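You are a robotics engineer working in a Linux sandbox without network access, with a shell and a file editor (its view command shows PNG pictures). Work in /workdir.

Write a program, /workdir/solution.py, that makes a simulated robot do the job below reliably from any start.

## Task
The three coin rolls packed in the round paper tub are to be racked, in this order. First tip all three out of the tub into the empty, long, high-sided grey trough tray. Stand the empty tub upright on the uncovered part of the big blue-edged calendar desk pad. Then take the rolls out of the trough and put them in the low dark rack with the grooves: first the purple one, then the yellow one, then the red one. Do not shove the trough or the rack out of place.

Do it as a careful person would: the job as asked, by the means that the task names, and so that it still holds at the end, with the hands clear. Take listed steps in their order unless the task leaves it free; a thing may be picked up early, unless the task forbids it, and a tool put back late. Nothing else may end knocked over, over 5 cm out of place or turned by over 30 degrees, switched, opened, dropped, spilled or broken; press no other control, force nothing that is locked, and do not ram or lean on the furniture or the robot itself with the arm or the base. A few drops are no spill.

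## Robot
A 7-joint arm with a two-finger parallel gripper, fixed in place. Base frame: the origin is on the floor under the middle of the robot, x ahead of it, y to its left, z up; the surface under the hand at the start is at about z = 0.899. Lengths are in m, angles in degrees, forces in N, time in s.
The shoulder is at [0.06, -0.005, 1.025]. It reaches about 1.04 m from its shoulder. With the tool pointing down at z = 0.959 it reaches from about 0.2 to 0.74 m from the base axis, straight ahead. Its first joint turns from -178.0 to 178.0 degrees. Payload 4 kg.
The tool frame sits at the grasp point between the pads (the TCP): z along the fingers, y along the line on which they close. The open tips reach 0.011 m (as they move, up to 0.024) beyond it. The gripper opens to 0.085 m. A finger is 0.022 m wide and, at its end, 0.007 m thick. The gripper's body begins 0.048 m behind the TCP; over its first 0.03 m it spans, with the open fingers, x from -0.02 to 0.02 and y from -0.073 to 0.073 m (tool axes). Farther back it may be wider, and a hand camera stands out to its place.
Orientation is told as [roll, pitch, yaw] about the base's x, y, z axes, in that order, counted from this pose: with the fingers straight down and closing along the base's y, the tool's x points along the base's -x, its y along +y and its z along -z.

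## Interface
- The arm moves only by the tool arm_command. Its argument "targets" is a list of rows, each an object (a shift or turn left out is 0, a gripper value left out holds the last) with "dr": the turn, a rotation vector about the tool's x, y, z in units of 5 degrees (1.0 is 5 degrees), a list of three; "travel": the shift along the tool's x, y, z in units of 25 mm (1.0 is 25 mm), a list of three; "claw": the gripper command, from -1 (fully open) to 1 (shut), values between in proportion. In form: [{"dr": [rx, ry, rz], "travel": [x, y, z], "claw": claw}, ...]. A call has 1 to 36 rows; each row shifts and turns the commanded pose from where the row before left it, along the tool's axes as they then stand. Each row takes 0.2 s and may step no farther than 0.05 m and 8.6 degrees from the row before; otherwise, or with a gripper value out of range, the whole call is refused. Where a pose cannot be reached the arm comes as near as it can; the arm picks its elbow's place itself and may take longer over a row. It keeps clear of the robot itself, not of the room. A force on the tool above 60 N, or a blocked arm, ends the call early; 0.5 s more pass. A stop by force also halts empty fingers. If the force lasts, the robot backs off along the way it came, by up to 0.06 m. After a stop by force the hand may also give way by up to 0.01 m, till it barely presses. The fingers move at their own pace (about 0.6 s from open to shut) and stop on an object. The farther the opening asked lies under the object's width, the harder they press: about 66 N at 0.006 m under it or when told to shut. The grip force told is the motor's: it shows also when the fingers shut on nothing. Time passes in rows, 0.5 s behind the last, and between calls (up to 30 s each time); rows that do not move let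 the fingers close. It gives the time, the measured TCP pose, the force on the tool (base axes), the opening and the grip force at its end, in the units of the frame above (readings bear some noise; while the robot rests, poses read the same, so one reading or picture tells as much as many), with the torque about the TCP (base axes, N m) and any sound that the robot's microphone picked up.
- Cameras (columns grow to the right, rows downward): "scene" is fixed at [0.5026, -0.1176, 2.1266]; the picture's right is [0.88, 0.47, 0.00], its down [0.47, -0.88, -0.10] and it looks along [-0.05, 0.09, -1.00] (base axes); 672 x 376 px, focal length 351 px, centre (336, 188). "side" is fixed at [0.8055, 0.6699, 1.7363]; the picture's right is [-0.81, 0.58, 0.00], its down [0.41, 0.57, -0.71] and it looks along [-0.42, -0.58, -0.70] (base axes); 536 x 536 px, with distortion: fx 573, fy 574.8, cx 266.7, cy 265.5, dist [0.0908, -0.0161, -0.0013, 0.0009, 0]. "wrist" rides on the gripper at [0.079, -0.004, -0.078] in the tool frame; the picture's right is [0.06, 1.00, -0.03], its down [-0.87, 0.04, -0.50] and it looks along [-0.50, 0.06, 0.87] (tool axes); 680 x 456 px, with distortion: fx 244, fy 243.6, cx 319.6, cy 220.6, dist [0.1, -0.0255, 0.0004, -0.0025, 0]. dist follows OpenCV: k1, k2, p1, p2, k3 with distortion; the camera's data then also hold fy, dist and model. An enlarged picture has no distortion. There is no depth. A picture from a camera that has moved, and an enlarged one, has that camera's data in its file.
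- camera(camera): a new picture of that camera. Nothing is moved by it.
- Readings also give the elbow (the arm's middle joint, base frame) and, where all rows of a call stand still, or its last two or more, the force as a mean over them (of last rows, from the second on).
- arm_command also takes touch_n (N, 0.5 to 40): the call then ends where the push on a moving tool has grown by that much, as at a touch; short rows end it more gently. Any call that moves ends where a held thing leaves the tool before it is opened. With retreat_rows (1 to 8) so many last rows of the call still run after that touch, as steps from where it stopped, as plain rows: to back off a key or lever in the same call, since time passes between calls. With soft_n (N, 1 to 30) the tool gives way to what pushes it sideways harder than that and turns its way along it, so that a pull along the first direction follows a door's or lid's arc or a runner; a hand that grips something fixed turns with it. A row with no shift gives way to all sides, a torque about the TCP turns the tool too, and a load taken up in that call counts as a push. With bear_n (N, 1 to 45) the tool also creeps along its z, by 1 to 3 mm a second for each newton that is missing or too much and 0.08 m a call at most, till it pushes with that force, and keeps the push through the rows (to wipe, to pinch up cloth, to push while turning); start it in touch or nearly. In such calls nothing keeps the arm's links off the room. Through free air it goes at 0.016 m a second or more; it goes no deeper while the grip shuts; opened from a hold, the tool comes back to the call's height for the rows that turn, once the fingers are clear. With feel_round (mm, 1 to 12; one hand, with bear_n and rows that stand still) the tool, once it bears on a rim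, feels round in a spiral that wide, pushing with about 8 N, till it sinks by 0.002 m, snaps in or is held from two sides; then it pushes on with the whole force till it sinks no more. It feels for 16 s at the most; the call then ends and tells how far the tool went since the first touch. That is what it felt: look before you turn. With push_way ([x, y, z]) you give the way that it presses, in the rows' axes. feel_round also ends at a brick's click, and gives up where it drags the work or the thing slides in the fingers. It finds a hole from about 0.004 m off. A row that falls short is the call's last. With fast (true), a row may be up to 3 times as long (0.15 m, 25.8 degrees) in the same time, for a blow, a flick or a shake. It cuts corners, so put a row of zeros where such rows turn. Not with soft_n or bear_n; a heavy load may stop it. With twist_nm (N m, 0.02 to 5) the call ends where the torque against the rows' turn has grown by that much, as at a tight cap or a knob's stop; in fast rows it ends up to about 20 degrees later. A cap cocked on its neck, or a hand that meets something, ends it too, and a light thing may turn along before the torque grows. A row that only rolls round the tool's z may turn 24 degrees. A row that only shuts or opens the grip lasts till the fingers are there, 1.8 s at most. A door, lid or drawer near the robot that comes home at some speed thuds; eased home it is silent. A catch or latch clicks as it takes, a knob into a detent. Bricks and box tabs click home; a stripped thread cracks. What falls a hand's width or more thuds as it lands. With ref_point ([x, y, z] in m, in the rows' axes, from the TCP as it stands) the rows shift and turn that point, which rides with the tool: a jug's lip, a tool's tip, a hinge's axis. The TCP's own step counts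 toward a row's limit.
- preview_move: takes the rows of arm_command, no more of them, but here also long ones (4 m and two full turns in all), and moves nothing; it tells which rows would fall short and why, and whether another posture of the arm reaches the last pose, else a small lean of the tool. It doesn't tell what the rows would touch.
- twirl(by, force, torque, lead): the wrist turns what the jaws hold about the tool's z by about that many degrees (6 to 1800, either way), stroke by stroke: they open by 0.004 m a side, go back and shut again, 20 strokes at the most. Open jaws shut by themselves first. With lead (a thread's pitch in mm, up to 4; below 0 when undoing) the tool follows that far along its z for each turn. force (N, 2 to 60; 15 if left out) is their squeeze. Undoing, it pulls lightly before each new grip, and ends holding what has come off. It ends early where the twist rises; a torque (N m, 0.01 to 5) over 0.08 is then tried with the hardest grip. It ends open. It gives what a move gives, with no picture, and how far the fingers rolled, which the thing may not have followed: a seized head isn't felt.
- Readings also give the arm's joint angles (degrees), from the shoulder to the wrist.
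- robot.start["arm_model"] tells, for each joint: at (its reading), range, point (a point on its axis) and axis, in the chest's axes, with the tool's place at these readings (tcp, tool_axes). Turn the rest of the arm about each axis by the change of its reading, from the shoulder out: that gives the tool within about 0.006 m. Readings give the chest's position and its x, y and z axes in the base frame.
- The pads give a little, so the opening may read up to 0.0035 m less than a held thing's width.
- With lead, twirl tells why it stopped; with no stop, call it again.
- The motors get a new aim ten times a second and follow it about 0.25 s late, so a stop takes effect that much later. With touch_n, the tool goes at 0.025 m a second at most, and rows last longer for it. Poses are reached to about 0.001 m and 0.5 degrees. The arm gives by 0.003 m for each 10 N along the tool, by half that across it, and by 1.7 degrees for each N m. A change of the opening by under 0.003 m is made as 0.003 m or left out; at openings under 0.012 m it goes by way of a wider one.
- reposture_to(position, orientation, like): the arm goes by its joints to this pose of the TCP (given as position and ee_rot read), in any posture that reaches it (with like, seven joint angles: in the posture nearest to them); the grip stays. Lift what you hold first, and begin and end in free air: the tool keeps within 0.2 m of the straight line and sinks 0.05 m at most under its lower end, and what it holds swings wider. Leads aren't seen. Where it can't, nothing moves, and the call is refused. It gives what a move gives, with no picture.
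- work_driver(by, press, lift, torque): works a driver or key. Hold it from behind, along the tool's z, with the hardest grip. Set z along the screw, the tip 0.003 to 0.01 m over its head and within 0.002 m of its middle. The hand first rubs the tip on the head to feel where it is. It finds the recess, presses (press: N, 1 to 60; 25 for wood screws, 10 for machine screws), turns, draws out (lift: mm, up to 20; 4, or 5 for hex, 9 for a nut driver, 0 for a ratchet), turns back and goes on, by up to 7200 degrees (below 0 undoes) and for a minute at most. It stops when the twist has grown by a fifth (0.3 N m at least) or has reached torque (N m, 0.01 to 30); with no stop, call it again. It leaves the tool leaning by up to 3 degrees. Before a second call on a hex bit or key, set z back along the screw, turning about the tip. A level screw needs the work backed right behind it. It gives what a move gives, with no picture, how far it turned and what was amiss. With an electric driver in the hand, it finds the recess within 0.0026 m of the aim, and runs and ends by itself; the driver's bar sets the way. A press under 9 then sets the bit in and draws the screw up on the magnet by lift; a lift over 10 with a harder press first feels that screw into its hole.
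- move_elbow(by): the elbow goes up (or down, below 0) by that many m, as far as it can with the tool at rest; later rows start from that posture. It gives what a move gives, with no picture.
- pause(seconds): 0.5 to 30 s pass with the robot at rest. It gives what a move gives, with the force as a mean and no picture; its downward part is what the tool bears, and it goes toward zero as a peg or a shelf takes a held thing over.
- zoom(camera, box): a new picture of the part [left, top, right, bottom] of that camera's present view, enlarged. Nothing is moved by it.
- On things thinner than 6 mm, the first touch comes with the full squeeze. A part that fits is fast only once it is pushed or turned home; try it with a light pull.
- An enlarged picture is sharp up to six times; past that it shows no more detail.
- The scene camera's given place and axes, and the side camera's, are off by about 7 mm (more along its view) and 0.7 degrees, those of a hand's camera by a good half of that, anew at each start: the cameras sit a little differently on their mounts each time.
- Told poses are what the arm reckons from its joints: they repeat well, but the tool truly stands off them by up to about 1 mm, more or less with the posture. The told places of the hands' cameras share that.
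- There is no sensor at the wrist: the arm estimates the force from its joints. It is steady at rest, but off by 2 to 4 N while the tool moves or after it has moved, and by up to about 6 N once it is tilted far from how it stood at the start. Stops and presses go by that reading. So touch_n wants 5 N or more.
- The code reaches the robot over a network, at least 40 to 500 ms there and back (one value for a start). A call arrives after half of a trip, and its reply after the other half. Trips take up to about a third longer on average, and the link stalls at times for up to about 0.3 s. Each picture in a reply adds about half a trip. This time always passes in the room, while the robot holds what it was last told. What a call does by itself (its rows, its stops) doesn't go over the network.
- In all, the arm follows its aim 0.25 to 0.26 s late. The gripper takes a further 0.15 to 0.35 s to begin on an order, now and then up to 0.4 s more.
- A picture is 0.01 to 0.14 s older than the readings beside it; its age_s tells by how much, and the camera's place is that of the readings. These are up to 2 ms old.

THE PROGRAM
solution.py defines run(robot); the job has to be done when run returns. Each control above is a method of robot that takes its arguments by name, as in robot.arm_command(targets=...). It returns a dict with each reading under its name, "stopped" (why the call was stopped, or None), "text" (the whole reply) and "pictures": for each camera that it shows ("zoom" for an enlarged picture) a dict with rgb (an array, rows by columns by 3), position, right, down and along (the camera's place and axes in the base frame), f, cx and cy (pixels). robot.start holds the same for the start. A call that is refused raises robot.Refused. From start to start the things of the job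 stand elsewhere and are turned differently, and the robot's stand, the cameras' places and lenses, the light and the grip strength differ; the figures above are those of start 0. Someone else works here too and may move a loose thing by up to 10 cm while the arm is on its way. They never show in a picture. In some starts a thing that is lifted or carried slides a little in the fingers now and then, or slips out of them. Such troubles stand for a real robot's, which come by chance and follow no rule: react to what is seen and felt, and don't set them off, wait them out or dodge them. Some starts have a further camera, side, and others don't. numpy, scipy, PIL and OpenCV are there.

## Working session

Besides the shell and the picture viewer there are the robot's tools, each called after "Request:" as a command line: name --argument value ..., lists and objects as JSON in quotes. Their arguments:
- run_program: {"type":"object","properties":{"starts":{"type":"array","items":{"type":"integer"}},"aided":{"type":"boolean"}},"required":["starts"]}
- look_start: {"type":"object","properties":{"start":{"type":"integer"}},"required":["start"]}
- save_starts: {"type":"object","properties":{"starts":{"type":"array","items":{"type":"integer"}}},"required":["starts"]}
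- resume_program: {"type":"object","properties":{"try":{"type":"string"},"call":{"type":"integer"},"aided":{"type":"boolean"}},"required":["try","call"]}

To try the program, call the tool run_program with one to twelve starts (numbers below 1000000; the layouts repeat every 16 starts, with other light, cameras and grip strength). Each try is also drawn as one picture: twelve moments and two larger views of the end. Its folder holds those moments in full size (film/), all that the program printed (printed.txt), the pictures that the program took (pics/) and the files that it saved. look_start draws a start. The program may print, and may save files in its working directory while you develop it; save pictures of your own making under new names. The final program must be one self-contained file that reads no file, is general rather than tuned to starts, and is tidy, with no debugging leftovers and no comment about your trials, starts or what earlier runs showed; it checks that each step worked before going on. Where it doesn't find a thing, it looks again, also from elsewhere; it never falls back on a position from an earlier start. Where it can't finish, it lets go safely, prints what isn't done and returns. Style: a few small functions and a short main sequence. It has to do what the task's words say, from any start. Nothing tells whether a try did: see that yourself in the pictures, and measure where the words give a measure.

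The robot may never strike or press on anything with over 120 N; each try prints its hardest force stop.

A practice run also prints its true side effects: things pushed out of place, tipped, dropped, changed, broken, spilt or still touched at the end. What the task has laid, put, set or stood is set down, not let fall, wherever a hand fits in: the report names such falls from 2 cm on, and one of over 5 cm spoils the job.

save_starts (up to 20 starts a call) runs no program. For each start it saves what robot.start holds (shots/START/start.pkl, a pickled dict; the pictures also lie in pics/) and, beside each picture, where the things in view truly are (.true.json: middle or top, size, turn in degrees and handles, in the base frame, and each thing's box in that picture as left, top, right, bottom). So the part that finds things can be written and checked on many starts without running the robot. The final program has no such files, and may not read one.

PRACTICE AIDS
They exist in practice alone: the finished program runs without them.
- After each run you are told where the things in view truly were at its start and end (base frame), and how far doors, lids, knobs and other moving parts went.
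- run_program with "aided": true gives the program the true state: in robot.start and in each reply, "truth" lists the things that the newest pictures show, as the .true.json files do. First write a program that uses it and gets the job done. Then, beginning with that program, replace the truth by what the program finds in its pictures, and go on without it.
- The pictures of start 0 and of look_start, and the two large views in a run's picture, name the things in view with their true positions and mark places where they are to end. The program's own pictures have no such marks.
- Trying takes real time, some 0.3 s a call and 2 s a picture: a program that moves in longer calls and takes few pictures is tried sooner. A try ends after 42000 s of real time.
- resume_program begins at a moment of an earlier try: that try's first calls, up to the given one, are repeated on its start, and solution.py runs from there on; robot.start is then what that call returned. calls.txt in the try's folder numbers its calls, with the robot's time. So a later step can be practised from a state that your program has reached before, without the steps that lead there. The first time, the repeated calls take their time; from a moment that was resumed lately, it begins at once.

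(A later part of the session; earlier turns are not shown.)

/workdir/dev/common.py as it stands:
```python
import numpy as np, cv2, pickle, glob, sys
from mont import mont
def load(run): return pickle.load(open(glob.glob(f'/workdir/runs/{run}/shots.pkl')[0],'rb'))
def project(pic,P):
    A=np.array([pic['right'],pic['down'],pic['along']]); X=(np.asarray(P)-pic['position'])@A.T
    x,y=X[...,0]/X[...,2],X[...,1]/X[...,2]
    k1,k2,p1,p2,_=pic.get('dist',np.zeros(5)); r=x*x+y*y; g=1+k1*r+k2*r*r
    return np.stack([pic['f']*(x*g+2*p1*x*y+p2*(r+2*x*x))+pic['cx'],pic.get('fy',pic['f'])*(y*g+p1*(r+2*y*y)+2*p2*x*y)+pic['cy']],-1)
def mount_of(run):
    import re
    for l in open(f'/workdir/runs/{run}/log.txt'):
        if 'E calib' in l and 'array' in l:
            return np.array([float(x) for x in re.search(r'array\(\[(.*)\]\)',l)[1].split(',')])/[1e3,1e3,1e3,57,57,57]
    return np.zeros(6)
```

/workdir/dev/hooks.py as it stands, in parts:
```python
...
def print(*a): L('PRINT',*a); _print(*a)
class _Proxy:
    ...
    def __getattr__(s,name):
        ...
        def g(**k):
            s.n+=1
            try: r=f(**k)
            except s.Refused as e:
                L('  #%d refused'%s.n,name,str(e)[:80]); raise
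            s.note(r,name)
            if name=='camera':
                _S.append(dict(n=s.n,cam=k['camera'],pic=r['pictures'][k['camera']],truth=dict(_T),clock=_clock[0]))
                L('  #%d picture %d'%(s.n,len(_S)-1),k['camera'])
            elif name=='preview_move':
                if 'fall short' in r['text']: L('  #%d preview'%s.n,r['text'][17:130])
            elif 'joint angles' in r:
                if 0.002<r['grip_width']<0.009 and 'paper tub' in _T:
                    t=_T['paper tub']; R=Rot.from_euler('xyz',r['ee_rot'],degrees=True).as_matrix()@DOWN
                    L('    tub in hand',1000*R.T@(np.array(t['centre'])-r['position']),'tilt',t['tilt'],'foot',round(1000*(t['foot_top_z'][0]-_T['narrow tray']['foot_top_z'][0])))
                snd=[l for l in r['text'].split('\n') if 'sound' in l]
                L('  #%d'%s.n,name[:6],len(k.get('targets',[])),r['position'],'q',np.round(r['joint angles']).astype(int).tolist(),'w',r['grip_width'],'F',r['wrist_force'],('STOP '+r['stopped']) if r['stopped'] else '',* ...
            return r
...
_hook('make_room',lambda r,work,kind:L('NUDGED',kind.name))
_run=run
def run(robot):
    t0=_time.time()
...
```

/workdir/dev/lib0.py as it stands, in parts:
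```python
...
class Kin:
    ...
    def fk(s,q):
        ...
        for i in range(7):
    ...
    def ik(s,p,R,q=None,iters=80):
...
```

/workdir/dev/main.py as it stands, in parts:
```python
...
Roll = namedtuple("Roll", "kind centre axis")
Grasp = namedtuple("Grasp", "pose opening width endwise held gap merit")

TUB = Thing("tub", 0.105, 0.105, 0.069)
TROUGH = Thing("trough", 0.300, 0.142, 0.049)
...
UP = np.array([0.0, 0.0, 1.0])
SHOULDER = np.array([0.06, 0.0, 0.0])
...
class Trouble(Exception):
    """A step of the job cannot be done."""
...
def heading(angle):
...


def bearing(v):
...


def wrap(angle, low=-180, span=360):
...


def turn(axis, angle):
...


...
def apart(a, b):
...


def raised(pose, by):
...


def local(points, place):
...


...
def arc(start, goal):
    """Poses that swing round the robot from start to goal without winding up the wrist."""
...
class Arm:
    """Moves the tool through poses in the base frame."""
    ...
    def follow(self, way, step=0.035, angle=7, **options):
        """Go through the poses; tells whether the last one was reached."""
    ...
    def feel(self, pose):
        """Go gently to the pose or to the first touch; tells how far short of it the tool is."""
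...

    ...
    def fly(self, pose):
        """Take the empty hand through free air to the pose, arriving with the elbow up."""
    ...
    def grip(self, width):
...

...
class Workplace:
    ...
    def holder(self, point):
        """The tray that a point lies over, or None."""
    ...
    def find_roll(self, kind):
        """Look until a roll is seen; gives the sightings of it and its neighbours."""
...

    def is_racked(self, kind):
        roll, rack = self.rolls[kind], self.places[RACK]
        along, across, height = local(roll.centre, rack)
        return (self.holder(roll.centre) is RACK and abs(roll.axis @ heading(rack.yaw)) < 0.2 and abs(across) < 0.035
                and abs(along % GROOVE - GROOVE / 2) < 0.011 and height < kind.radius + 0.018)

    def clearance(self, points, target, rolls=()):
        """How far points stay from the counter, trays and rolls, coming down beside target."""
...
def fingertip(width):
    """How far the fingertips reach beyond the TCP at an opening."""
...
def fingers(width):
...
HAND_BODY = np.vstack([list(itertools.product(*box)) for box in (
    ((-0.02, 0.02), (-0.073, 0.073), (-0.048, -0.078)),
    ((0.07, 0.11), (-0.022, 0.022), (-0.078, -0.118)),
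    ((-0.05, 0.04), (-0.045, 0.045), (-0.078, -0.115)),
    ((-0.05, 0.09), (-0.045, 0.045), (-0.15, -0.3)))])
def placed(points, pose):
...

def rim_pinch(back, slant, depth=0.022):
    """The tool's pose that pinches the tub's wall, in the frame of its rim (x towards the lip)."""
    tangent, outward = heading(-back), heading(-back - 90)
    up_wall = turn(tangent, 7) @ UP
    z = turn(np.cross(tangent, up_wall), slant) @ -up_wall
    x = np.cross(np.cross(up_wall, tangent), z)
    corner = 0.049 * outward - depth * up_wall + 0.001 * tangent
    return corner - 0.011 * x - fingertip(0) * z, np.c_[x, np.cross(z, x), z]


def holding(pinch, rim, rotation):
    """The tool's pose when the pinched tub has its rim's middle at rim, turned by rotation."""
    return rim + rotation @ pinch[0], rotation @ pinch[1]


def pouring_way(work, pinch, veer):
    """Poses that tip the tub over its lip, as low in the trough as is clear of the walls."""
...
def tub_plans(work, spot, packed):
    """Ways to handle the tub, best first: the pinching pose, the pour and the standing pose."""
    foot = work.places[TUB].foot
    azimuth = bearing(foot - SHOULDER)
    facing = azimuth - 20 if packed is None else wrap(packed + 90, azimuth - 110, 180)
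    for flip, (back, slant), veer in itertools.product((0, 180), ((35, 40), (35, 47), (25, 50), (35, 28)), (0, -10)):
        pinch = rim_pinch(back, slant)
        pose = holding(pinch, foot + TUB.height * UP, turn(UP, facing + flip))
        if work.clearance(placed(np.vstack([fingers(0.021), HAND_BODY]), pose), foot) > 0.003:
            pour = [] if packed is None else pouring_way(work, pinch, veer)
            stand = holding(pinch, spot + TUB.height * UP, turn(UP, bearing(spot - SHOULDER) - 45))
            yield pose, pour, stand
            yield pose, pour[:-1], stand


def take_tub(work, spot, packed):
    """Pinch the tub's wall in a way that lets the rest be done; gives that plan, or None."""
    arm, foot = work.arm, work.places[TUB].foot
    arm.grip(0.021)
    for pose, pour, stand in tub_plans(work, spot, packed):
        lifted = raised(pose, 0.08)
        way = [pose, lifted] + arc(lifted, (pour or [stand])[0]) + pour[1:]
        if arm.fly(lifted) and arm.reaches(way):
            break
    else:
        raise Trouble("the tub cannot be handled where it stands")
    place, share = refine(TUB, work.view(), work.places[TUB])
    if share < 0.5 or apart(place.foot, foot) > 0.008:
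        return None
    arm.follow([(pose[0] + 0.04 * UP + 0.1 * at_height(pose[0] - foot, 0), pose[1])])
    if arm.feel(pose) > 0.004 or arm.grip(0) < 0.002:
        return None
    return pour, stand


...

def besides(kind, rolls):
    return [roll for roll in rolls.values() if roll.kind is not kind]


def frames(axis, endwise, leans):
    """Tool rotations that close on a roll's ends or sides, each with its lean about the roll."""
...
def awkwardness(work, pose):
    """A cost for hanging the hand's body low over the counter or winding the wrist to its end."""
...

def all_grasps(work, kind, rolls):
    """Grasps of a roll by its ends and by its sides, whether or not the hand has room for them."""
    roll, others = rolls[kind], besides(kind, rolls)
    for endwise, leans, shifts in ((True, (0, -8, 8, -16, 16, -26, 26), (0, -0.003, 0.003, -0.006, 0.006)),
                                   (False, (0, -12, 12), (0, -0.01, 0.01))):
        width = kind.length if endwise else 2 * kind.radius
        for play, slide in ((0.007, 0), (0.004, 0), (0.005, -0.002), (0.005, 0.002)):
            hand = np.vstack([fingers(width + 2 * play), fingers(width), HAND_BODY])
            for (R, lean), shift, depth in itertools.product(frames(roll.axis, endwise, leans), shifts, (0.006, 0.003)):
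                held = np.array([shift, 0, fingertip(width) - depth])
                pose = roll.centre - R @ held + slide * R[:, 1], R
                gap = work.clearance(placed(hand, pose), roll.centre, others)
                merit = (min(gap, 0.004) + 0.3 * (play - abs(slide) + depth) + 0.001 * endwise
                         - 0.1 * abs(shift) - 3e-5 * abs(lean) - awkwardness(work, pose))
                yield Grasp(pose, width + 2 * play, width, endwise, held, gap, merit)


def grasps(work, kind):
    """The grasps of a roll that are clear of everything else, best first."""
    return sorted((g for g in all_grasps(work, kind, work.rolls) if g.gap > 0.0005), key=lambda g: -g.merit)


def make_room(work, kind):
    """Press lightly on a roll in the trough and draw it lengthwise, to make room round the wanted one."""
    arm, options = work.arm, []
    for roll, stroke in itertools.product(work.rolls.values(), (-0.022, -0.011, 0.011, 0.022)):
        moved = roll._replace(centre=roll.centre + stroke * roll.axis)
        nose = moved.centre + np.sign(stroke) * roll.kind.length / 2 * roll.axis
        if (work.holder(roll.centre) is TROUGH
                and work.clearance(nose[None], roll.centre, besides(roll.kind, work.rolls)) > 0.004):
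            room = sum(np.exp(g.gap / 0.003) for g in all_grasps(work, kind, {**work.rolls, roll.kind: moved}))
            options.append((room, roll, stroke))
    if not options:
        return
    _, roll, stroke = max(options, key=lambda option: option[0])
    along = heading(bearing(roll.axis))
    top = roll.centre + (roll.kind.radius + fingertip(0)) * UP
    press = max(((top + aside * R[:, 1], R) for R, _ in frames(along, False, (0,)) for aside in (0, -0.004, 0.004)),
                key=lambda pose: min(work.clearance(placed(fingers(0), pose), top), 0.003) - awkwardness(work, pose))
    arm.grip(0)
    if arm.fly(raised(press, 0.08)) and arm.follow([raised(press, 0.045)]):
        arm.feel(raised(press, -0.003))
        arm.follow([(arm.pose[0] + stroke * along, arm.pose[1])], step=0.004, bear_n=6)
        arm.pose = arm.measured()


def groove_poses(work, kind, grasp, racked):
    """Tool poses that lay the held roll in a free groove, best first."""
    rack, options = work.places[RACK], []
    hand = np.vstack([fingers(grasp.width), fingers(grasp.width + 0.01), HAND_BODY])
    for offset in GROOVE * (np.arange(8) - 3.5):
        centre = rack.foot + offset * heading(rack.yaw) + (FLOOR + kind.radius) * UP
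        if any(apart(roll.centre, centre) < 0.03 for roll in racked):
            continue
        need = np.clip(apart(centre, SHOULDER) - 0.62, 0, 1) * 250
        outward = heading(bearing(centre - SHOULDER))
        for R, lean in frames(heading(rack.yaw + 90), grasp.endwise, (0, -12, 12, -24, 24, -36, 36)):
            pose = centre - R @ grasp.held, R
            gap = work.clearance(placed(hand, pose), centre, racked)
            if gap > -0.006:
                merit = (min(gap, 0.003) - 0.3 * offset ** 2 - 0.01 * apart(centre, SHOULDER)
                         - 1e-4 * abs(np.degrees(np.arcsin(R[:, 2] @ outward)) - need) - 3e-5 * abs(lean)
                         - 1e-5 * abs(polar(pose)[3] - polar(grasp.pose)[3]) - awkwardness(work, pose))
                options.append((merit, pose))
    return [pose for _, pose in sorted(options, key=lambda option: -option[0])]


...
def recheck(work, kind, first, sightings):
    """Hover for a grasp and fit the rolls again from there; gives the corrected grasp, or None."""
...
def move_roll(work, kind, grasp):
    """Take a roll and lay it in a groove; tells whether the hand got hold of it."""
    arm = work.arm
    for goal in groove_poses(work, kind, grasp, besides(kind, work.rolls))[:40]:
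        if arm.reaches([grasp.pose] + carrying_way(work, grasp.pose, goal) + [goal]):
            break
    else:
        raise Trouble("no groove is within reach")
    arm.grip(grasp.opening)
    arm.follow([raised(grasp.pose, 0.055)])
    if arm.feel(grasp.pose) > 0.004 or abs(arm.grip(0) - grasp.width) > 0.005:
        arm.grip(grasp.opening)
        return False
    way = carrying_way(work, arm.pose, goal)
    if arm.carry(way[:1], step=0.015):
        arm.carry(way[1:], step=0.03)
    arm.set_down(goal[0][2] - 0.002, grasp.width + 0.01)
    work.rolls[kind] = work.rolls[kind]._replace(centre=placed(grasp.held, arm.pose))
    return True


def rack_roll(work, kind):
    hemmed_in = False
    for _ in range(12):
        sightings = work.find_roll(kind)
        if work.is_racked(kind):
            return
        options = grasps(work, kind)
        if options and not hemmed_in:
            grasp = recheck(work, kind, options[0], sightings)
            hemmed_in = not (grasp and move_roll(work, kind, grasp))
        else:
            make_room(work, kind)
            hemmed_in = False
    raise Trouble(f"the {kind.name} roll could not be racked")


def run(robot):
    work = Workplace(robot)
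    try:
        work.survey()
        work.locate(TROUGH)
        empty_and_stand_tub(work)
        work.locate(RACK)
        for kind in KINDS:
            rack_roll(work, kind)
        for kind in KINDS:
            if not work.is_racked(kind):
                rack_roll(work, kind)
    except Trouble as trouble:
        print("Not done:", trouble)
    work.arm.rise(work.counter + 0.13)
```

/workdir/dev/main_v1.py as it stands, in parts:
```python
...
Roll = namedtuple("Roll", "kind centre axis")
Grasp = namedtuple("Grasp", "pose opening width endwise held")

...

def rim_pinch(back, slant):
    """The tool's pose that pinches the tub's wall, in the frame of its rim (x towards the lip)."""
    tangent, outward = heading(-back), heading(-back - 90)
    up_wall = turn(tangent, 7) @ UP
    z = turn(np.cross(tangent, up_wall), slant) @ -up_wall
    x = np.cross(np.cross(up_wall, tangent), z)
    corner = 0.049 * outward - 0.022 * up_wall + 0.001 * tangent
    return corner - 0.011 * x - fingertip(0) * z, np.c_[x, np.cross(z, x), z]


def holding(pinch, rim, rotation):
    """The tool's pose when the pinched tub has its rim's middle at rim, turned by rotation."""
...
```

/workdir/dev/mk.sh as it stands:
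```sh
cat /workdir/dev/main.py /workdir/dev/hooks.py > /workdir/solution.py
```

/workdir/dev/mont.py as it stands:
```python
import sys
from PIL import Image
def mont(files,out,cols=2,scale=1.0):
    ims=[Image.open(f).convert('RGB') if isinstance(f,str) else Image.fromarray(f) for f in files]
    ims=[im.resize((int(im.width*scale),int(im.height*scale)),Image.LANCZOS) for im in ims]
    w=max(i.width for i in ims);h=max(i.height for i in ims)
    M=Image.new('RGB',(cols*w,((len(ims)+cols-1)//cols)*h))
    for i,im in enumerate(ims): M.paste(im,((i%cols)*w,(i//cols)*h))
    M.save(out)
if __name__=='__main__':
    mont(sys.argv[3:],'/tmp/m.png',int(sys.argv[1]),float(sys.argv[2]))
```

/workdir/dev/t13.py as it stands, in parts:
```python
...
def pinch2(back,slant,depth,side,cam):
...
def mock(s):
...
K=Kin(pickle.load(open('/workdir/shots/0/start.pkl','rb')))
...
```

```bash
cd /workdir/dev; cat > t14.py <<'EOF'
from t13 import *
np.set_printoptions(suppress=True,linewidth=200)
w=mock(0)
print({t['name']:(t.get('centre'),t.get('size'),t.get('foot_top_z')) for t in w.T if t['name'] in('player card','card rack','card terminal','desk calculator','calculator','query tray','mug')})
for cam in (1,-1):
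    pinch=pinch2(55,35,.031,-1,cam); foot=w.places[TUB].foot; az=bearing(foot-SHOULDER); facing=wrap(w.packed+90,az-110,180)
    pour=pouring_way(w,pinch,0); pose=holding(pinch,foot+TUB.height*UP,turn(UP,facing)); q=None
    print('cam',cam,'facing',facing,'trough',w.places[TROUGH])
    for p,R in [pose,raised(pose,.08)]+arc(raised(pose,.08),pour[0])+pour[1::2]:
        q,e=K.ik(p,R,q); B=placed(HAND_BODY,(p,R)); i=B[:,2].argmin(); pts=K.fk(q)[2]
        print(p.round(3),'x',R[:,0].round(1),'z',R[:,2].round(2),np.degrees(q).round().astype(int),round(e,3),'low',HAND_BODY[i],(B[i]-[0,0,w.counter]).round(3),'wrist',(pts[5]-[0,0,w.counter]).round(2))
EOF
python t14.py
```

```text
{'player card': ([0.558, 0.021, 0.947], [0.054, 0.001, 0.086], [0.904, 0.99])}
cam 1 facing 4.0 trough Place(foot=array([0.402, 0.   , 0.899]), yaw=106.0)
[0.429 0.239 0.963] x [-0.4 -0.7 -0.6] z [ 0.38  0.44 -0.81] [ 22   7   0 129 -55  19 -92] 0.0 low [ 0.11   0.022 -0.078] [0.34  0.134 0.062] wrist [0.31 0.1  0.32]
[0.429 0.239 1.043] x [-0.4 -0.7 -0.6] z [ 0.38  0.44 -0.81] [  22   -1    0  119  -30   32 -119] 0.0 low [ 0.11   0.022 -0.078] [0.34  0.134 0.142] wrist [0.31 0.1  0.4 ]
[0.432 0.21  1.043] x [ 0.3 -0.9 -0.3] z [ 0.4   0.34 -0.85] [ 23  -2   0 118 -17  34 -90] 0.0 low [ 0.02   0.073 -0.048] [0.353 0.167 0.146] wrist [0.31 0.1  0.41]
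[0.433 0.182 1.043] x [ 0.7 -0.6  0.2] z [ 0.43  0.24 -0.87] [ 24  -3   0 118  -4  36 -59] 0.0 low [-0.02   0.073 -0.048] [0.36 0.13 0.15] wrist [0.3  0.11 0.41]
[0.433 0.155 1.044] x [0.9 0.  0.5] z [ 0.45  0.13 -0.88] [ 26  -4   0 118   7  39 -28] 0.0 low [-0.02   0.073 -0.048] [0.398 0.076 0.169] wrist [0.29 0.11 0.42]
[0.43  0.128 1.044] x [0.6 0.7 0.4] z [ 0.47  0.03 -0.88] [ 28  -4   0 118  17  42   5] 0.0 low [-0.02  -0.073 -0.048] [0.351 0.168 0.159] wrist [0.29 0.12 0.42]
[0.426 0.103 1.044] x [ 0.1  1.  -0. ] z [ 0.48 -0.08 -0.87] [ 30  -5   0 119  26  45  38] 0.0 low [ 0.02  -0.073 -0.048] [0.342 0.134 0.151] wrist [0.28 0.13 0.41]
[0.42  0.078 1.044] x [-0.4  0.8 -0.4] z [ 0.5  -0.18 -0.85] [ 33  -5   0 121  34  49  71] 0.0 low [ 0.02  -0.073 -0.048] [0.332 0.061 0.154] wrist [0.27 0.13 0.41]
[0.412 0.054 1.044] x [-0.8  0.2 -0.6] z [ 0.51 -0.28 -0.81] [ 36  -5   0 123  41  53 104] 0.0 low [ 0.11   0.022 -0.078] [0.292 0.119 0.143] wrist [0.25 0.14 0.4 ]
[0.413 0.05  1.06 ] x [-0.8  0.4 -0.4] z [ 0.43  0.01 -0.9 ] [ 12 -10   0 118   6  47 144] 0.0 low [ 0.02  -0.073 -0.048] [ 0.352 -0.011  0.185] wrist [0.28 0.05 0.44]
[0.424 0.013 1.058] x [-0.9  0.5  0.1] z [ 0.26  0.59 -0.76] [-58   9 -31 110 -38  70 175] 0.098 low [-0.02  -0.073 -0.048] [ 0.399 -0.072  0.148] wrist [ 0.34 -0.17  0.4 ]
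[ 0.433 -0.019  1.022] x [-0.9  0.4  0.3] z [ 0.19  0.83 -0.52] [-82  45 -66 105 -20  64 175] 0.004 low [-0.02  -0.073 -0.048] [ 0.406 -0.095  0.084] wrist [ 0.37 -0.28  0.28]
[ 0.434 -0.024  1.023] x [-0.8  0.3  0.5] z [ 0.16  0.94 -0.31] [-80  55 -62 102 -24  69 175] 0.003 low [-0.02  -0.073 -0.048] [ 0.404 -0.088  0.07 ] wrist [ 0.38 -0.31  0.22]
[ 0.433 -0.018  1.019] x [-0.8  0.1  0.6] z [ 0.15  0.99 -0.03] [-79  68 -60 103 -28  72 175] 0.003 low [-0.02  -0.073 -0.048] [ 0.397 -0.063  0.051] wrist [ 0.39 -0.32  0.13]
cam -1 facing 4.0 trough Place(foot=array([0.402, 0.   , 0.899]), yaw=106.0)
[0.429 0.239 0.963] x [0.4 0.7 0.6] z [ 0.38  0.44 -0.81] [ 22   7   0 129 -55  19  88] 0.0 low [-0.02  -0.073 -0.048] [0.341 0.24  0.083] wrist [0.31 0.1  0.32]
[0.429 0.239 1.043] x [0.4 0.7 0.6] z [ 0.38  0.44 -0.81] [ 22  -1   0 119 -30  32  61] 0.0 low [-0.02  -0.073 -0.048] [0.341 0.24  0.163] wrist [0.31 0.1  0.4 ]
[0.432 0.141 1.044] x [0.8 0.4 0.5] z [ 0.46  0.08 -0.89] [ 27  -4   0 118  12  40 -12] 0.0 low [-0.02  -0.073 -0.048] [0.367 0.198 0.171] wrist [0.29 0.12 0.42]
[0.412 0.054 1.044] x [ 0.8 -0.2  0.6] z [ 0.51 -0.28 -0.81] [ 36  -5   0 123  41  53 -76] 0.0 low [-0.02  -0.073 -0.048] [0.395 0.14  0.164] wrist [0.25 0.14 0.4 ]
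[0.413 0.05  1.06 ] x [ 0.8 -0.4  0.4] z [ 0.43  0.01 -0.9 ] [ 12 -10   0 118   6  47 -36] 0.0 low [-0.02   0.073 -0.048] [ 0.352 -0.011  0.185] wrist [0.28 0.05 0.44]
[0.424 0.013 1.058] x [ 0.9 -0.5 -0.1] z [ 0.26  0.59 -0.76] [-31   7   0 111 -42  74  18] 0.0 low [ 0.02   0.073 -0.048] [ 0.399 -0.072  0.148] wrist [ 0.34 -0.17  0.4 ]
[ 0.433 -0.019  1.022] x [ 0.9 -0.4 -0.3] z [ 0.19  0.83 -0.52] [-42  27   0 107 -49  86  28] 0.0 low [ 0.02   0.073 -0.048] [ 0.406 -0.095  0.084] wrist [ 0.37 -0.28  0.28]
[ 0.434 -0.024  1.023] x [ 0.8 -0.3 -0.5] z [ 0.16  0.94 -0.31] [-44  37   0 104 -52  96  28] 0.0 low [ 0.02   0.073 -0.048] [ 0.404 -0.088  0.07 ] wrist [ 0.38 -0.31  0.22]
[ 0.433 -0.018  1.043] x [ 0.8 -0.1 -0.6] z [ 0.15  0.99 -0.03] [-47  45  -3 104 -56 105  25] 0.0 low [ 0.09   0.045 -0.15 ] [ 0.453 -0.175  0.057] wrist [ 0.39 -0.32  0.15]
```

```bash
cd /workdir/dev && cp main.py main_v2.py && python - <<'EOF'
s=open('main.py').read()
def rep(a,b):
    global s
    assert s.count(a)==1,(s.count(a),a)
    s=s.replace(a,b)
a=s.index('def rim_pinch'); b=s.index('def holding')
s=s[:a]+'''def rim_pinch(back, slant):
    """The tool's pose that pinches the tub's wall, in the frame of its rim (x towards the lip)."""
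    tangent, outward = heading(back), heading(back + 90)
    up_wall = turn(tangent, -7) @ UP
    z = turn(np.cross(tangent, up_wall), slant) @ -up_wall
    x = np.cross(np.cross(tangent, up_wall), z)
    corner = 0.049 * outward - 0.032 * up_wall + 0.001 * tangent
    return corner + 0.011 * x - fingertip(0) * z, np.c_[x, np.cross(z, x), z]


'''+s[b:]
rep("((35, 40), (35, 47), (25, 50), (35, 28)), (0, -10)):","((60, 40), (60, 28), (50, 40)), (0, -10)):")
rep("turn(UP, bearing(spot - SHOULDER) - 45))","turn(UP, bearing(spot - SHOULDER) - 60))")
s=s.replace("fingers(0.021)","fingers(0.019)").replace("arm.grip(0.021)","arm.grip(0.019)")
rep("if arm.feel(pose) > 0.004 or arm.grip(0) < 0.002:","if arm.feel(pose) > 0.01 or arm.grip(0) < 0.002:")
rep("(pose[0] + 0.04 * UP + 0.1 * at_height","(pose[0] + 0.05 * UP + 0.12 * at_height")
rep('"pose opening width endwise held gap merit")','"pose opening width endwise held")')
a=s.index('def all_grasps'); b=s.index('def groove_poses')
s=s[:a]+'''def grasps(work, kind):
    """The grasps of a roll by its ends or its sides that are clear of everything else, best first."""
    roll, others, options = work.rolls[kind], work.besides(kind), []
    for endwise, leans, shifts in ((True, (0, -8, 8, -16, 16, -26, 26), (0, -0.003, 0.003, -0.006, 0.006)),
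                                   (False, (0, -12, 12), (0, -0.01, 0.01))):
        width = kind.length if endwise else 2 * kind.radius
        for play, slide in ((0.007, 0), (0.004, 0), (0.005, -0.002), (0.005, 0.002)):
            hand = np.vstack([fingers(width + 2 * play), fingers(width), HAND_BODY])
            for (R, lean), shift, depth in itertools.product(frames(roll.axis, endwise, leans), shifts, (0.006, 0.003)):
                held = np.array([shift, 0, fingertip(width) - depth])
                pose = roll.centre - R @ held + slide * R[:, 1], R
                gap = work.clearance(placed(hand, pose), roll.centre, others)
                if gap > 0.0005:
                    merit = (min(gap, 0.004) + 0.3 * (play - abs(slide) + depth) + 0.001 * endwise
                             - 0.1 * abs(shift) - 3e-5 * abs(lean) - awkwardness(work, pose))
                    options.append((merit, Grasp(pose, width + 2 * play, width, endwise, held)))
    return best_first(options)


def make_room(work, kind):
    """Roll the wanted roll, or the last one in its way, towards the trough's middle under the fingertips."""
    arm, roll = work.arm, work.rolls[kind]
    ahead = heading(bearing(roll.axis) + 90)
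    ahead *= np.sign(ahead @ (work.places[TROUGH].foot - roll.centre))
    for other in sorted(work.besides(kind), key=lambda other: other.centre @ ahead):
        if 0 < (other.centre - roll.centre) @ ahead < 0.042 and apart(other.centre, roll.centre) < 0.065:
            roll = other
    top, options = roll.centre + (roll.kind.radius + fingertip(0)) * UP, []
    for R, _ in frames(heading(bearing(roll.axis)), True, (0,)):
        forward = R[:, 0] * np.sign(R[:, 0] @ ahead)
        for behind in (0.006, 0.003, 0, -0.003):
            pose = top - behind * forward, R
            gap = work.clearance(placed(fingers(0), pose), top, work.besides(roll.kind))
            options.append((min(gap, 0.001) + 0.1 * behind - awkwardness(work, pose), (pose, forward, behind)))
    pose, forward, behind = best_first(options)[0]
    arm.grip(0)
    if arm.fly(raised(pose, 0.08)) and arm.follow([raised(pose, 0.045)]):
        arm.feel(raised(pose, -0.006))
        pressed = arm.pose[0] - 0.001 * UP
        rolled = pressed + 2 * (behind + 0.006) * forward
        arm.follow([(p, pose[1]) for p in (pressed, rolled, rolled + 0.012 * (forward + UP))], step=0.007)


'''+s[b:]
rep('''def besides(kind, rolls):
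    return [roll for roll in rolls.values() if roll.kind is not kind]
''','''def best_first(options):
    return [option for _, option in sorted(options, key=lambda pair: -pair[0])]
''')
rep("    return [pose for _, pose in sorted(options, key=lambda option: -option[0])]","    return best_first(options)")
rep("besides(kind, work.rolls))[:40]","work.besides(kind))[:40]")
rep('''    def is_racked(self''','''    def besides(self, kind):
        return [roll for roll in self.rolls.values() if roll.kind is not kind]

    def is_racked(self''')
rep("along, across, height = local(roll.centre, rack)","along, across, _ = local(roll.centre, rack)")
rep(" < 0.011 and height < kind.radius + 0.018)"," < 0.011)")
a=s.index('def rack_roll'); b=s.index('def run(')
s=s[:a]+'''def rack_roll(work, kind):
    hemmed_in = False
    for _ in range(14):
        sightings = work.find_roll(kind)
        if work.is_racked(kind):
            return
        options = grasps(work, kind)
        if (hemmed_in or not options) and work.holder(work.rolls[kind].centre) is TROUGH:
            make_room(work, kind)
            hemmed_in = False
        elif options:
            grasp = recheck(work, kind, options[0], sightings)
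            hemmed_in = grasp and not move_roll(work, kind, grasp)
    raise Trouble(f"the {kind.name} roll could not be racked")


'''+s[b:]
open('main.py','w').write(s)
h=open('hooks.py').read()
h=h.replace("'w',r['grip_width'],'F'","'w',r['grip_width'],'g',round(r['grasp_force']),'F'")
h=h.replace("_run=run\n","""_carry=Arm.carry
def _c(self,way,**k):
    r=_carry(self,way,**k)
    if r and self.reply['grip_width']<0.01 and k.get('angle')==6:
        self.robot.camera(camera='wrist'); self.robot.camera(camera='scene')
    return r
Arm.carry=_c
_run=run
""")
open('hooks.py','w').write(h)
EOF
sh mk.sh; python - <<'EOF'
from main import *
import main_v2
from common import *
a,b=rim_pinch(60,40),main_v2.rim_pinch(60,40,0.032); M=np.diag([1.,-1,1])
print(np.abs(a[0]-M@b[0]).max(),np.abs(a[1]-M@b[1]@M@turn(UP,180)).max())
mont([load('022_start43')[18]['pic']['rgb'],load('022_start36')[5]['pic']['rgb'],load('022_start37')[15]['pic']['rgb'],load('022_start47')[16]['pic']['rgb']],'/tmp/m.png',2,1.0)
EOF
```

```text
0.0 1.1102230246251565e-16
```

View /tmp/m.png

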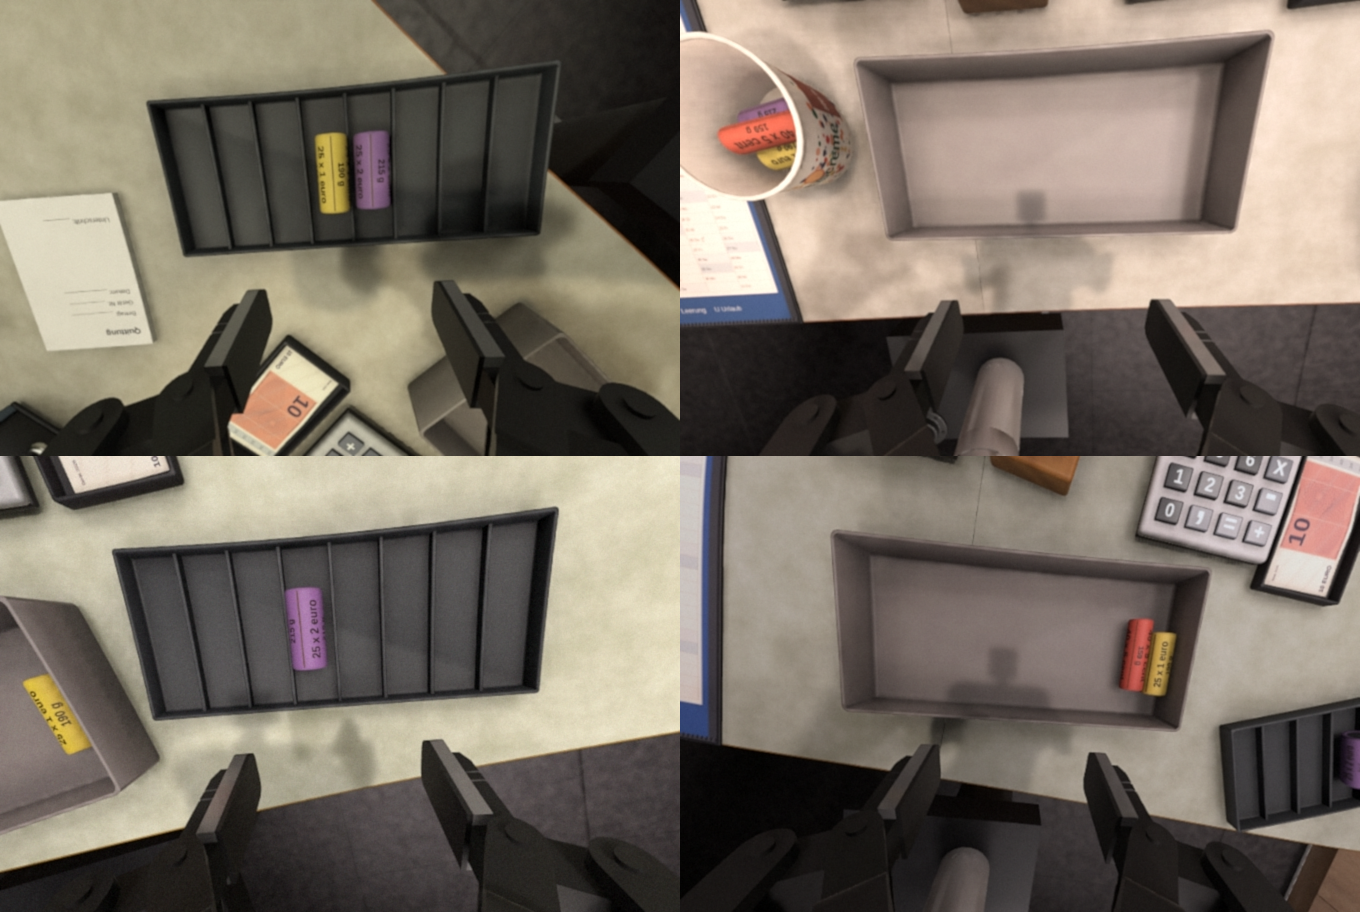

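```bash
cd /workdir && wc -l dev/main.py && sed -n 1,330p dev/main.py
```

```text
880 dev/main.py
"""Tip three coin rolls from a tub into a trough, stand the tub on the desk pad, rack the rolls.

Lengths are in metres and angles in degrees. A pose is (position, rotation matrix) of the tool.
"""
import itertools
from collections import namedtuple

import cv2
import numpy as np
from scipy.optimize import least_squares
from scipy.spatial.transform import Rotation as Rot

Thing = namedtuple("Thing", "name length width height")
Kind = namedtuple("Kind", "name length radius hues saturation")
Place = namedtuple("Place", "foot yaw")
Roll = namedtuple("Roll", "kind centre axis")
Grasp = namedtuple("Grasp", "pose opening width endwise held")

TUB = Thing("tub", 0.105, 0.105, 0.069)
TROUGH = Thing("trough", 0.300, 0.142, 0.049)
RACK = Thing("rack", 0.300, 0.125, 0.018)
KINDS = (Kind("purple", 0.057, 0.0130, (-120, -35), 0.11),
         Kind("yellow", 0.060, 0.0117, (32, 80), 0.22),
         Kind("red", 0.069, 0.0107, (-30, 30), 0.28))
WALL, FLOOR, PAD, RIB, GROOVE = 0.003, 0.004, 0.003, 0.012, 0.037
ROUGH_COUNTER = 0.9
UP = np.array([0.0, 0.0, 1.0])
SHOULDER = np.array([0.06, 0.0, 0.0])
DOWN = np.diag([-1.0, 1.0, -1.0])
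CELL = 0.003


class Trouble(Exception):
    """A step of the job cannot be done."""


# ---------------------------------------------------------------- geometry

def heading(angle):
    return np.array([np.cos(np.radians(angle)), np.sin(np.radians(angle)), 0.0])


def bearing(v):
    return np.degrees(np.arctan2(v[1], v[0]))


def wrap(angle, low=-180, span=360):
    return (angle - low) % span + low


def turn(axis, angle):
    return Rot.from_rotvec(angle * np.asarray(axis, float), degrees=True).as_matrix()


def at_height(p, z):
    return np.array([p[0], p[1], z])


def apart(a, b):
    return np.linalg.norm((a - b)[..., :2], axis=-1)


def raised(pose, by):
    return pose[0] + by * UP, pose[1]


def local(points, place):
    return (points - place.foot) @ turn(UP, place.yaw)


def polar(pose):
    """Azimuth, radius, height, wrist angle and lean (a rotation vector) of a pose."""
    p, R = pose
    axis = np.cross(-UP, R[:, 2])
    lean = axis * np.arctan2(np.linalg.norm(axis), -R[2, 2]) / (np.linalg.norm(axis) + 1e-12)
    yaw = bearing((Rot.from_rotvec(-lean).as_matrix() @ R @ DOWN)[:, 0])
    azimuth = bearing(p - SHOULDER)
    return np.r_[azimuth, apart(p, SHOULDER), p[2], wrap(yaw - azimuth + 180), lean]


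def arc(start, goal):
    """Poses that swing round the robot from start to goal without winding up the wrist."""
    a, b = polar(start), polar(goal)
    count = int(max(abs(b[0] - a[0]) / 15, abs(b[3] - a[3]) / 45)) + 1
    return [(at_height(SHOULDER + radius * heading(azimuth), z),
             Rot.from_rotvec(lean).as_matrix() @ turn(UP, azimuth + wrist - 180) @ DOWN)
            for azimuth, radius, z, wrist, *lean in np.linspace(a, b, count + 1)[1:]]


# ---------------------------------------------------------------- the arm

class Arm:
    """Moves the tool through poses in the base frame."""

    def __init__(self, robot):
        self.robot, self.reply, self.holding = robot, robot.start, False
        self.pose = self.measured()

    def measured(self):
        rotation = Rot.from_euler("xyz", self.reply["ee_rot"], degrees=True).as_matrix()
        return np.array(self.reply["position"]), rotation @ DOWN

    def rows(self, way, step, angle):
        (p, R), rows = self.pose, []
        for q, Q in way:
            spin = Rot.from_matrix(R.T @ Q).as_rotvec(degrees=True)
            count = int(max(np.linalg.norm(q - p) / step, np.linalg.norm(spin) / angle)) + 1
            for _ in range(count):
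                rows.append({"dr": (spin / count / 5).tolist(),
                             "travel": (R.T @ (q - p) / count / 0.025).tolist()})
                R = R @ turn(spin, 1 / count)
            p, R = q, Q
        return rows

    def reaches(self, way):
        return "fall short" not in self.robot.preview_move(targets=self.rows(way, 9, 999))["text"]

    def follow(self, way, step=0.035, angle=7, **options):
        """Go through the poses; tells whether the last one was reached."""
        rows = self.rows(way, step, angle)
        for i in range(0, len(rows), 36):
            self.reply = self.robot.arm_command(targets=rows[i:i + 36], **options)
            if self.reply["stopped"]:
                self.holding &= "left the tool" not in self.reply["stopped"]
                break
        arrived = not self.reply["stopped"] and np.linalg.norm(self.measured()[0] - way[-1][0]) < 0.006
        self.pose = way[-1] if arrived else self.measured()
        return arrived

    def feel(self, pose):
        """Go gently to the pose or to the first touch; tells how far short of it the tool is."""
        self.follow([pose], step=0.01, touch_n=8)
        return np.linalg.norm(self.pose[0] - pose[0])

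    def rise(self, z):
        if self.pose[0][2] < z - 0.002:
            self.follow([raised(self.pose, z - self.pose[0][2])], step=0.02)

    def fly(self, pose):
        """Take the empty hand through free air to the pose, arriving with the elbow up."""
        azimuth, _, _, wrist = polar(pose)[:4]
        try:
            self.reply = self.robot.reposture_to(
                position=pose[0].tolist(), like=[azimuth, 20, 0, 80, 0, 90, wrist],
                orientation=Rot.from_matrix(pose[1] @ DOWN).as_euler("xyz", degrees=True).tolist())
        except self.robot.Refused:
            way = arc(self.pose, pose)
            return self.reaches(way) and self.follow(way)
        self.pose = self.measured()
        if self.reply["stopped"]:
            self.rise(self.pose[0][2] + 0.06)
            return False
        return True

    def grip(self, width):
        claw = float(np.clip(1 - width / 0.0425, -1, 1))
        self.reply = self.robot.arm_command(targets=[{"claw": claw}])
        self.holding = width == 0 and self.reply["grip_width"] > 0.002
        return self.reply["grip_width"]

    def carry(self, way, **options):
        """Follow the way only as long as the hand holds something."""
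        return self.holding and self.follow(way, **options)

    def set_down(self, z, opening):
        """Lower what is held until it touches or the tool is at height z, and let go."""
        if self.holding:
            self.feel((at_height(self.pose[0], z), self.pose[1]))
        self.grip(opening)


# ---------------------------------------------------------------- pictures

class View:
    """A picture with its camera; mount is a shift and a turn that correct the camera's data."""

    def __init__(self, picture, mount=np.zeros(6), on_hand=True):
        axes = np.array([picture["right"], picture["down"], picture["along"]]).T
        self.picture, self.on_hand = picture, on_hand
        self.origin = np.array(picture["position"]) + axes @ mount[:3]
        self.axes = axes @ Rot.from_rotvec(mount[3:]).as_matrix()
        self.lens = np.array([[picture["f"], 0, picture["cx"]],
                              [0, picture.get("fy", picture["f"]), picture["cy"]], [0, 0, 1.0]])
        self.dist = np.array(picture.get("dist", np.zeros(5)), float)

    def image(self):
        return np.log(self.picture["rgb"].astype(np.float32) + 12)

    def sample(self, points):
        """Log colours at a 2D array of points; NaN outside the picture and behind the fingers."""
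        x, y, depth = np.moveaxis((points - self.origin) @ self.axes, -1, 0)
        x, y = x / depth, y / depth
        k1, k2, p1, p2, _ = self.dist
        r = x * x + y * y
        u = x * (1 + k1 * r + k2 * r * r) + 2 * p1 * x * y + p2 * (r + 2 * x * x)
        v = y * (1 + k1 * r + k2 * r * r) + 2 * p2 * x * y + p1 * (r + 2 * y * y)
        hidden = (depth < 0) | (r > 3) | (self.on_hand & (y > 0.27))
        u = np.where(hidden, -9, u * self.lens[0, 0] + self.lens[0, 2]).astype(np.float32)
        v = np.where(hidden, -9, v * self.lens[1, 1] + self.lens[1, 2]).astype(np.float32)
        return cv2.remap(self.image(), u, v, cv2.INTER_LINEAR, borderValue=(np.nan,) * 3)

    def flat(self, points):
        """Coordinates of points in the ideal picture of focal length 1."""
        inner = (points - self.origin) @ self.axes
        return inner[:, :2] / inner[:, 2:]

    def on_plane(self, flat, z):
        rays = np.c_[flat, np.ones(len(flat))] @ self.axes.T
        return self.origin + rays * ((z - self.origin[2]) / rays[:, 2])[:, None]


def appearance(image):
    """Brightness, hue and saturation of log colours, all relative to the light surfaces."""
    light = image.mean(-1)
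    tint = image - light[..., None]
    usable = image.max(-1) < np.log(262)
    level = np.percentile(light[usable], 75)
    red, green, blue = np.moveaxis(tint - np.median(tint[usable & (light > level - 0.3)], axis=0), -1, 0)
    a, b = 0.816 * (red - (green + blue) / 2), 0.707 * (green - blue)
    return light - level, np.degrees(np.arctan2(b, a)), np.hypot(a, b)


def top_view(views, centre, half, cell=CELL):
    """A level grid of points round centre and the log colours that the views show there."""
    xs, ys = (np.arange(-h, h, cell) for h in half)
    points = centre + np.stack(np.meshgrid(xs, ys, [0.0], indexing="ij"), -1)[:, :, 0]
    image = views[0].sample(points)
    for view in views[1:]:
        image = np.where(np.isnan(image), view.sample(points), image)
    return points, image


def blur(image, sigma, unseen=0.0):
    return cv2.GaussianBlur(np.nan_to_num(image, nan=unseen).astype(np.float32), (0, 0), sigma)


def blobs(mask):
    """The connected parts of a mask, as arrays of (row, column), largest first."""
    count, labels, stats, _ = cv2.connectedComponentsWithStats(mask.astype(np.uint8))
    order = 1 + np.argsort(-stats[1:count, cv2.CC_STAT_AREA])
    return [np.argwhere(labels == i) for i in order[:10] if stats[i, cv2.CC_STAT_AREA] > 20]


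def outline(thing):
    """Points on a thing's rim and their outward normals, about the middle of its foot."""
    if thing is TUB:
        normals = np.array([heading(a) for a in range(0, 360, 3)])
        return normals * thing.width / 2, normals
    half = np.array([thing.length, thing.width]) / 2
    sides = [(half[k % 2] * heading(90 * k) + t * heading(90 * k + 90), heading(90 * k))
             for k in range(4) for t in np.arange(0.005 - half[1 - k % 2], half[1 - k % 2] - 0.004, CELL)]
    return tuple(np.array(part) for part in zip(*sides))


def search(thing, views, centre, half, avoid=()):
    """The best match of a thing's outline and inside near centre: its score and its place."""
    points, image = top_view(views, centre + thing.height * UP, half)
    light, hue, saturation = appearance(image)
    gx, gy = np.gradient(cv2.GaussianBlur(light, (0, 0), 0.6))
    power = gx * gx + gy * gy + 0.02 ** 2
    straight, slanted = blur((gx * gx - gy * gy) / power, 0.8), blur(2 * gx * gy / power, 0.8)
    around = 0.4 * ((light > -0.35) & (saturation < 0.2))
    if thing is TUB:
        inside = sum(np.minimum(8 * blur(coloured(kind, hue, saturation), 3), 1) for kind in KINDS)
        inside *= 0.05 if views[0].on_hand else 0.3
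    elif thing is RACK:
        inside = 0.6 * ((light < -0.6) & (saturation < 0.2))
    else:
        inside = 0.6 * ((light > -0.9) & (saturation < 0.15)) - 0.5 * np.hypot(straight, slanted)
    allowed = np.all([np.isfinite(light)] + [apart(points, p) > 0.06 for p in avoid], axis=0)
    size = int(np.hypot(thing.length, thing.width) / 2 / CELL) + 7

    def gather(field, offsets, weights=1.0):
        kernel = np.zeros((2 * size + 1,) * 2, np.float32)
        np.add.at(kernel, tuple(np.round(offsets[:, :2] / CELL).astype(int).T + size), weights)
        return cv2.filter2D(field.astype(np.float32), -1, kernel / len(offsets), borderType=cv2.BORDER_CONSTANT)

    matches = []
    for yaw in [0] if thing is TUB else range(0, 180, 4):
        rim, normals = (part @ turn(UP, yaw).T for part in outline(thing))
        nx, ny, _ = normals.T
        score = allowed * (gather(straight, rim, nx * nx - ny * ny) + gather(slanted, rim, 2 * nx * ny)
                           + gather(inside, np.vstack([0.15 * rim, 0.35 * rim, 0.55 * rim]))
                           + gather(around, rim + 0.015 * normals))
        best = np.unravel_index(score.argmax(), score.shape)
        matches.append((score[best], Place(at_height(points[best], centre[2]), yaw)))
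    return max(matches, key=lambda match: match[0])


def refine(thing, view, place):
    """Shift a thing's outline onto the picture's edges: the place, and the share that is on one."""
    offsets = 0.0004 * np.arange(-60, 61)
    for step in (0.0015, 0.0004):
        rim, normals = (part @ turn(UP, place.yaw).T for part in outline(thing))
        facing_away = ((view.origin - place.foot - rim) * normals).sum(1) < 0
        points = place.foot + rim + np.outer(facing_away | (thing is TUB), thing.height * UP)
        profiles = blur(view.sample(points[:, None] + offsets[:, None] * normals[:, None]).mean(-1), 1.5, np.nan)
        reach = 3 if thing is TUB else 7
        rise = np.roll(profiles, -reach, axis=1) - np.roll(profiles, reach, axis=1)
        contrast = rise.clip(0) / 2 if thing is TUB else np.abs(rise) / 3
        votes = np.nan_to_num(contrast / (contrast + 0.1))
        moves = step * np.array(list(itertools.product(range(-7, 8), range(-7, 8), range(-4, 5))))
        moves[:, 2] *= 0 if thing is TUB else 8
        effects = np.c_[normals[:, :2], np.cross(rim, normals)[:, 2]]
        tally = votes[np.arange(len(rim)), np.clip(np.round(moves @ effects.T / 0.0004).astype(int) + 60, 0, 120)]
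        best = tally.sum(1).argmax()
        place = Place(place.foot + np.r_[moves[best, :2], 0], place.yaw + np.degrees(moves[best, 2]))
    return place, np.mean(tally[best] > 0.25)


def bare_pad_spot(views, centre, half):
    """A roomy point of the light, bare area that lies within a long blue edge, or None."""
    points, image = top_view(views, centre, half)
    light, hue, saturation = appearance(image)
    bare = (blur(light, 1, -2) > -0.3) & (saturation < 0.2)
    room = cv2.distanceTransform(np.pad(bare, 1).astype(np.uint8), cv2.DIST_L2, 5)[1:-1, 1:-1] * CELL
    areas = blobs(room > 0.07)
    for edge in blobs((saturation > 0.25) & (hue > -175) & (hue < -115)):
        gaps = [np.linalg.norm(area - edge.mean(0), axis=1).min() * CELL for area in areas]
        if np.ptp(edge, axis=0).max() * CELL > 0.16 and min(gaps, default=1) < 0.14:
            area = tuple(areas[np.argmin(gaps)].T)
            return points[area][np.argmax(np.minimum(room[area], 0.1) - 0.2 * apart(points[area], points[area].mean(0)))]
    return None


def calibrate(pictures, spot):
    """The height of the printed surface round spot and the hand camera's mount, or None."""
    features = []
    for view in map(View, pictures):
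        points, image = top_view([view], spot, (0.16, 0.16), 0.0007)
```

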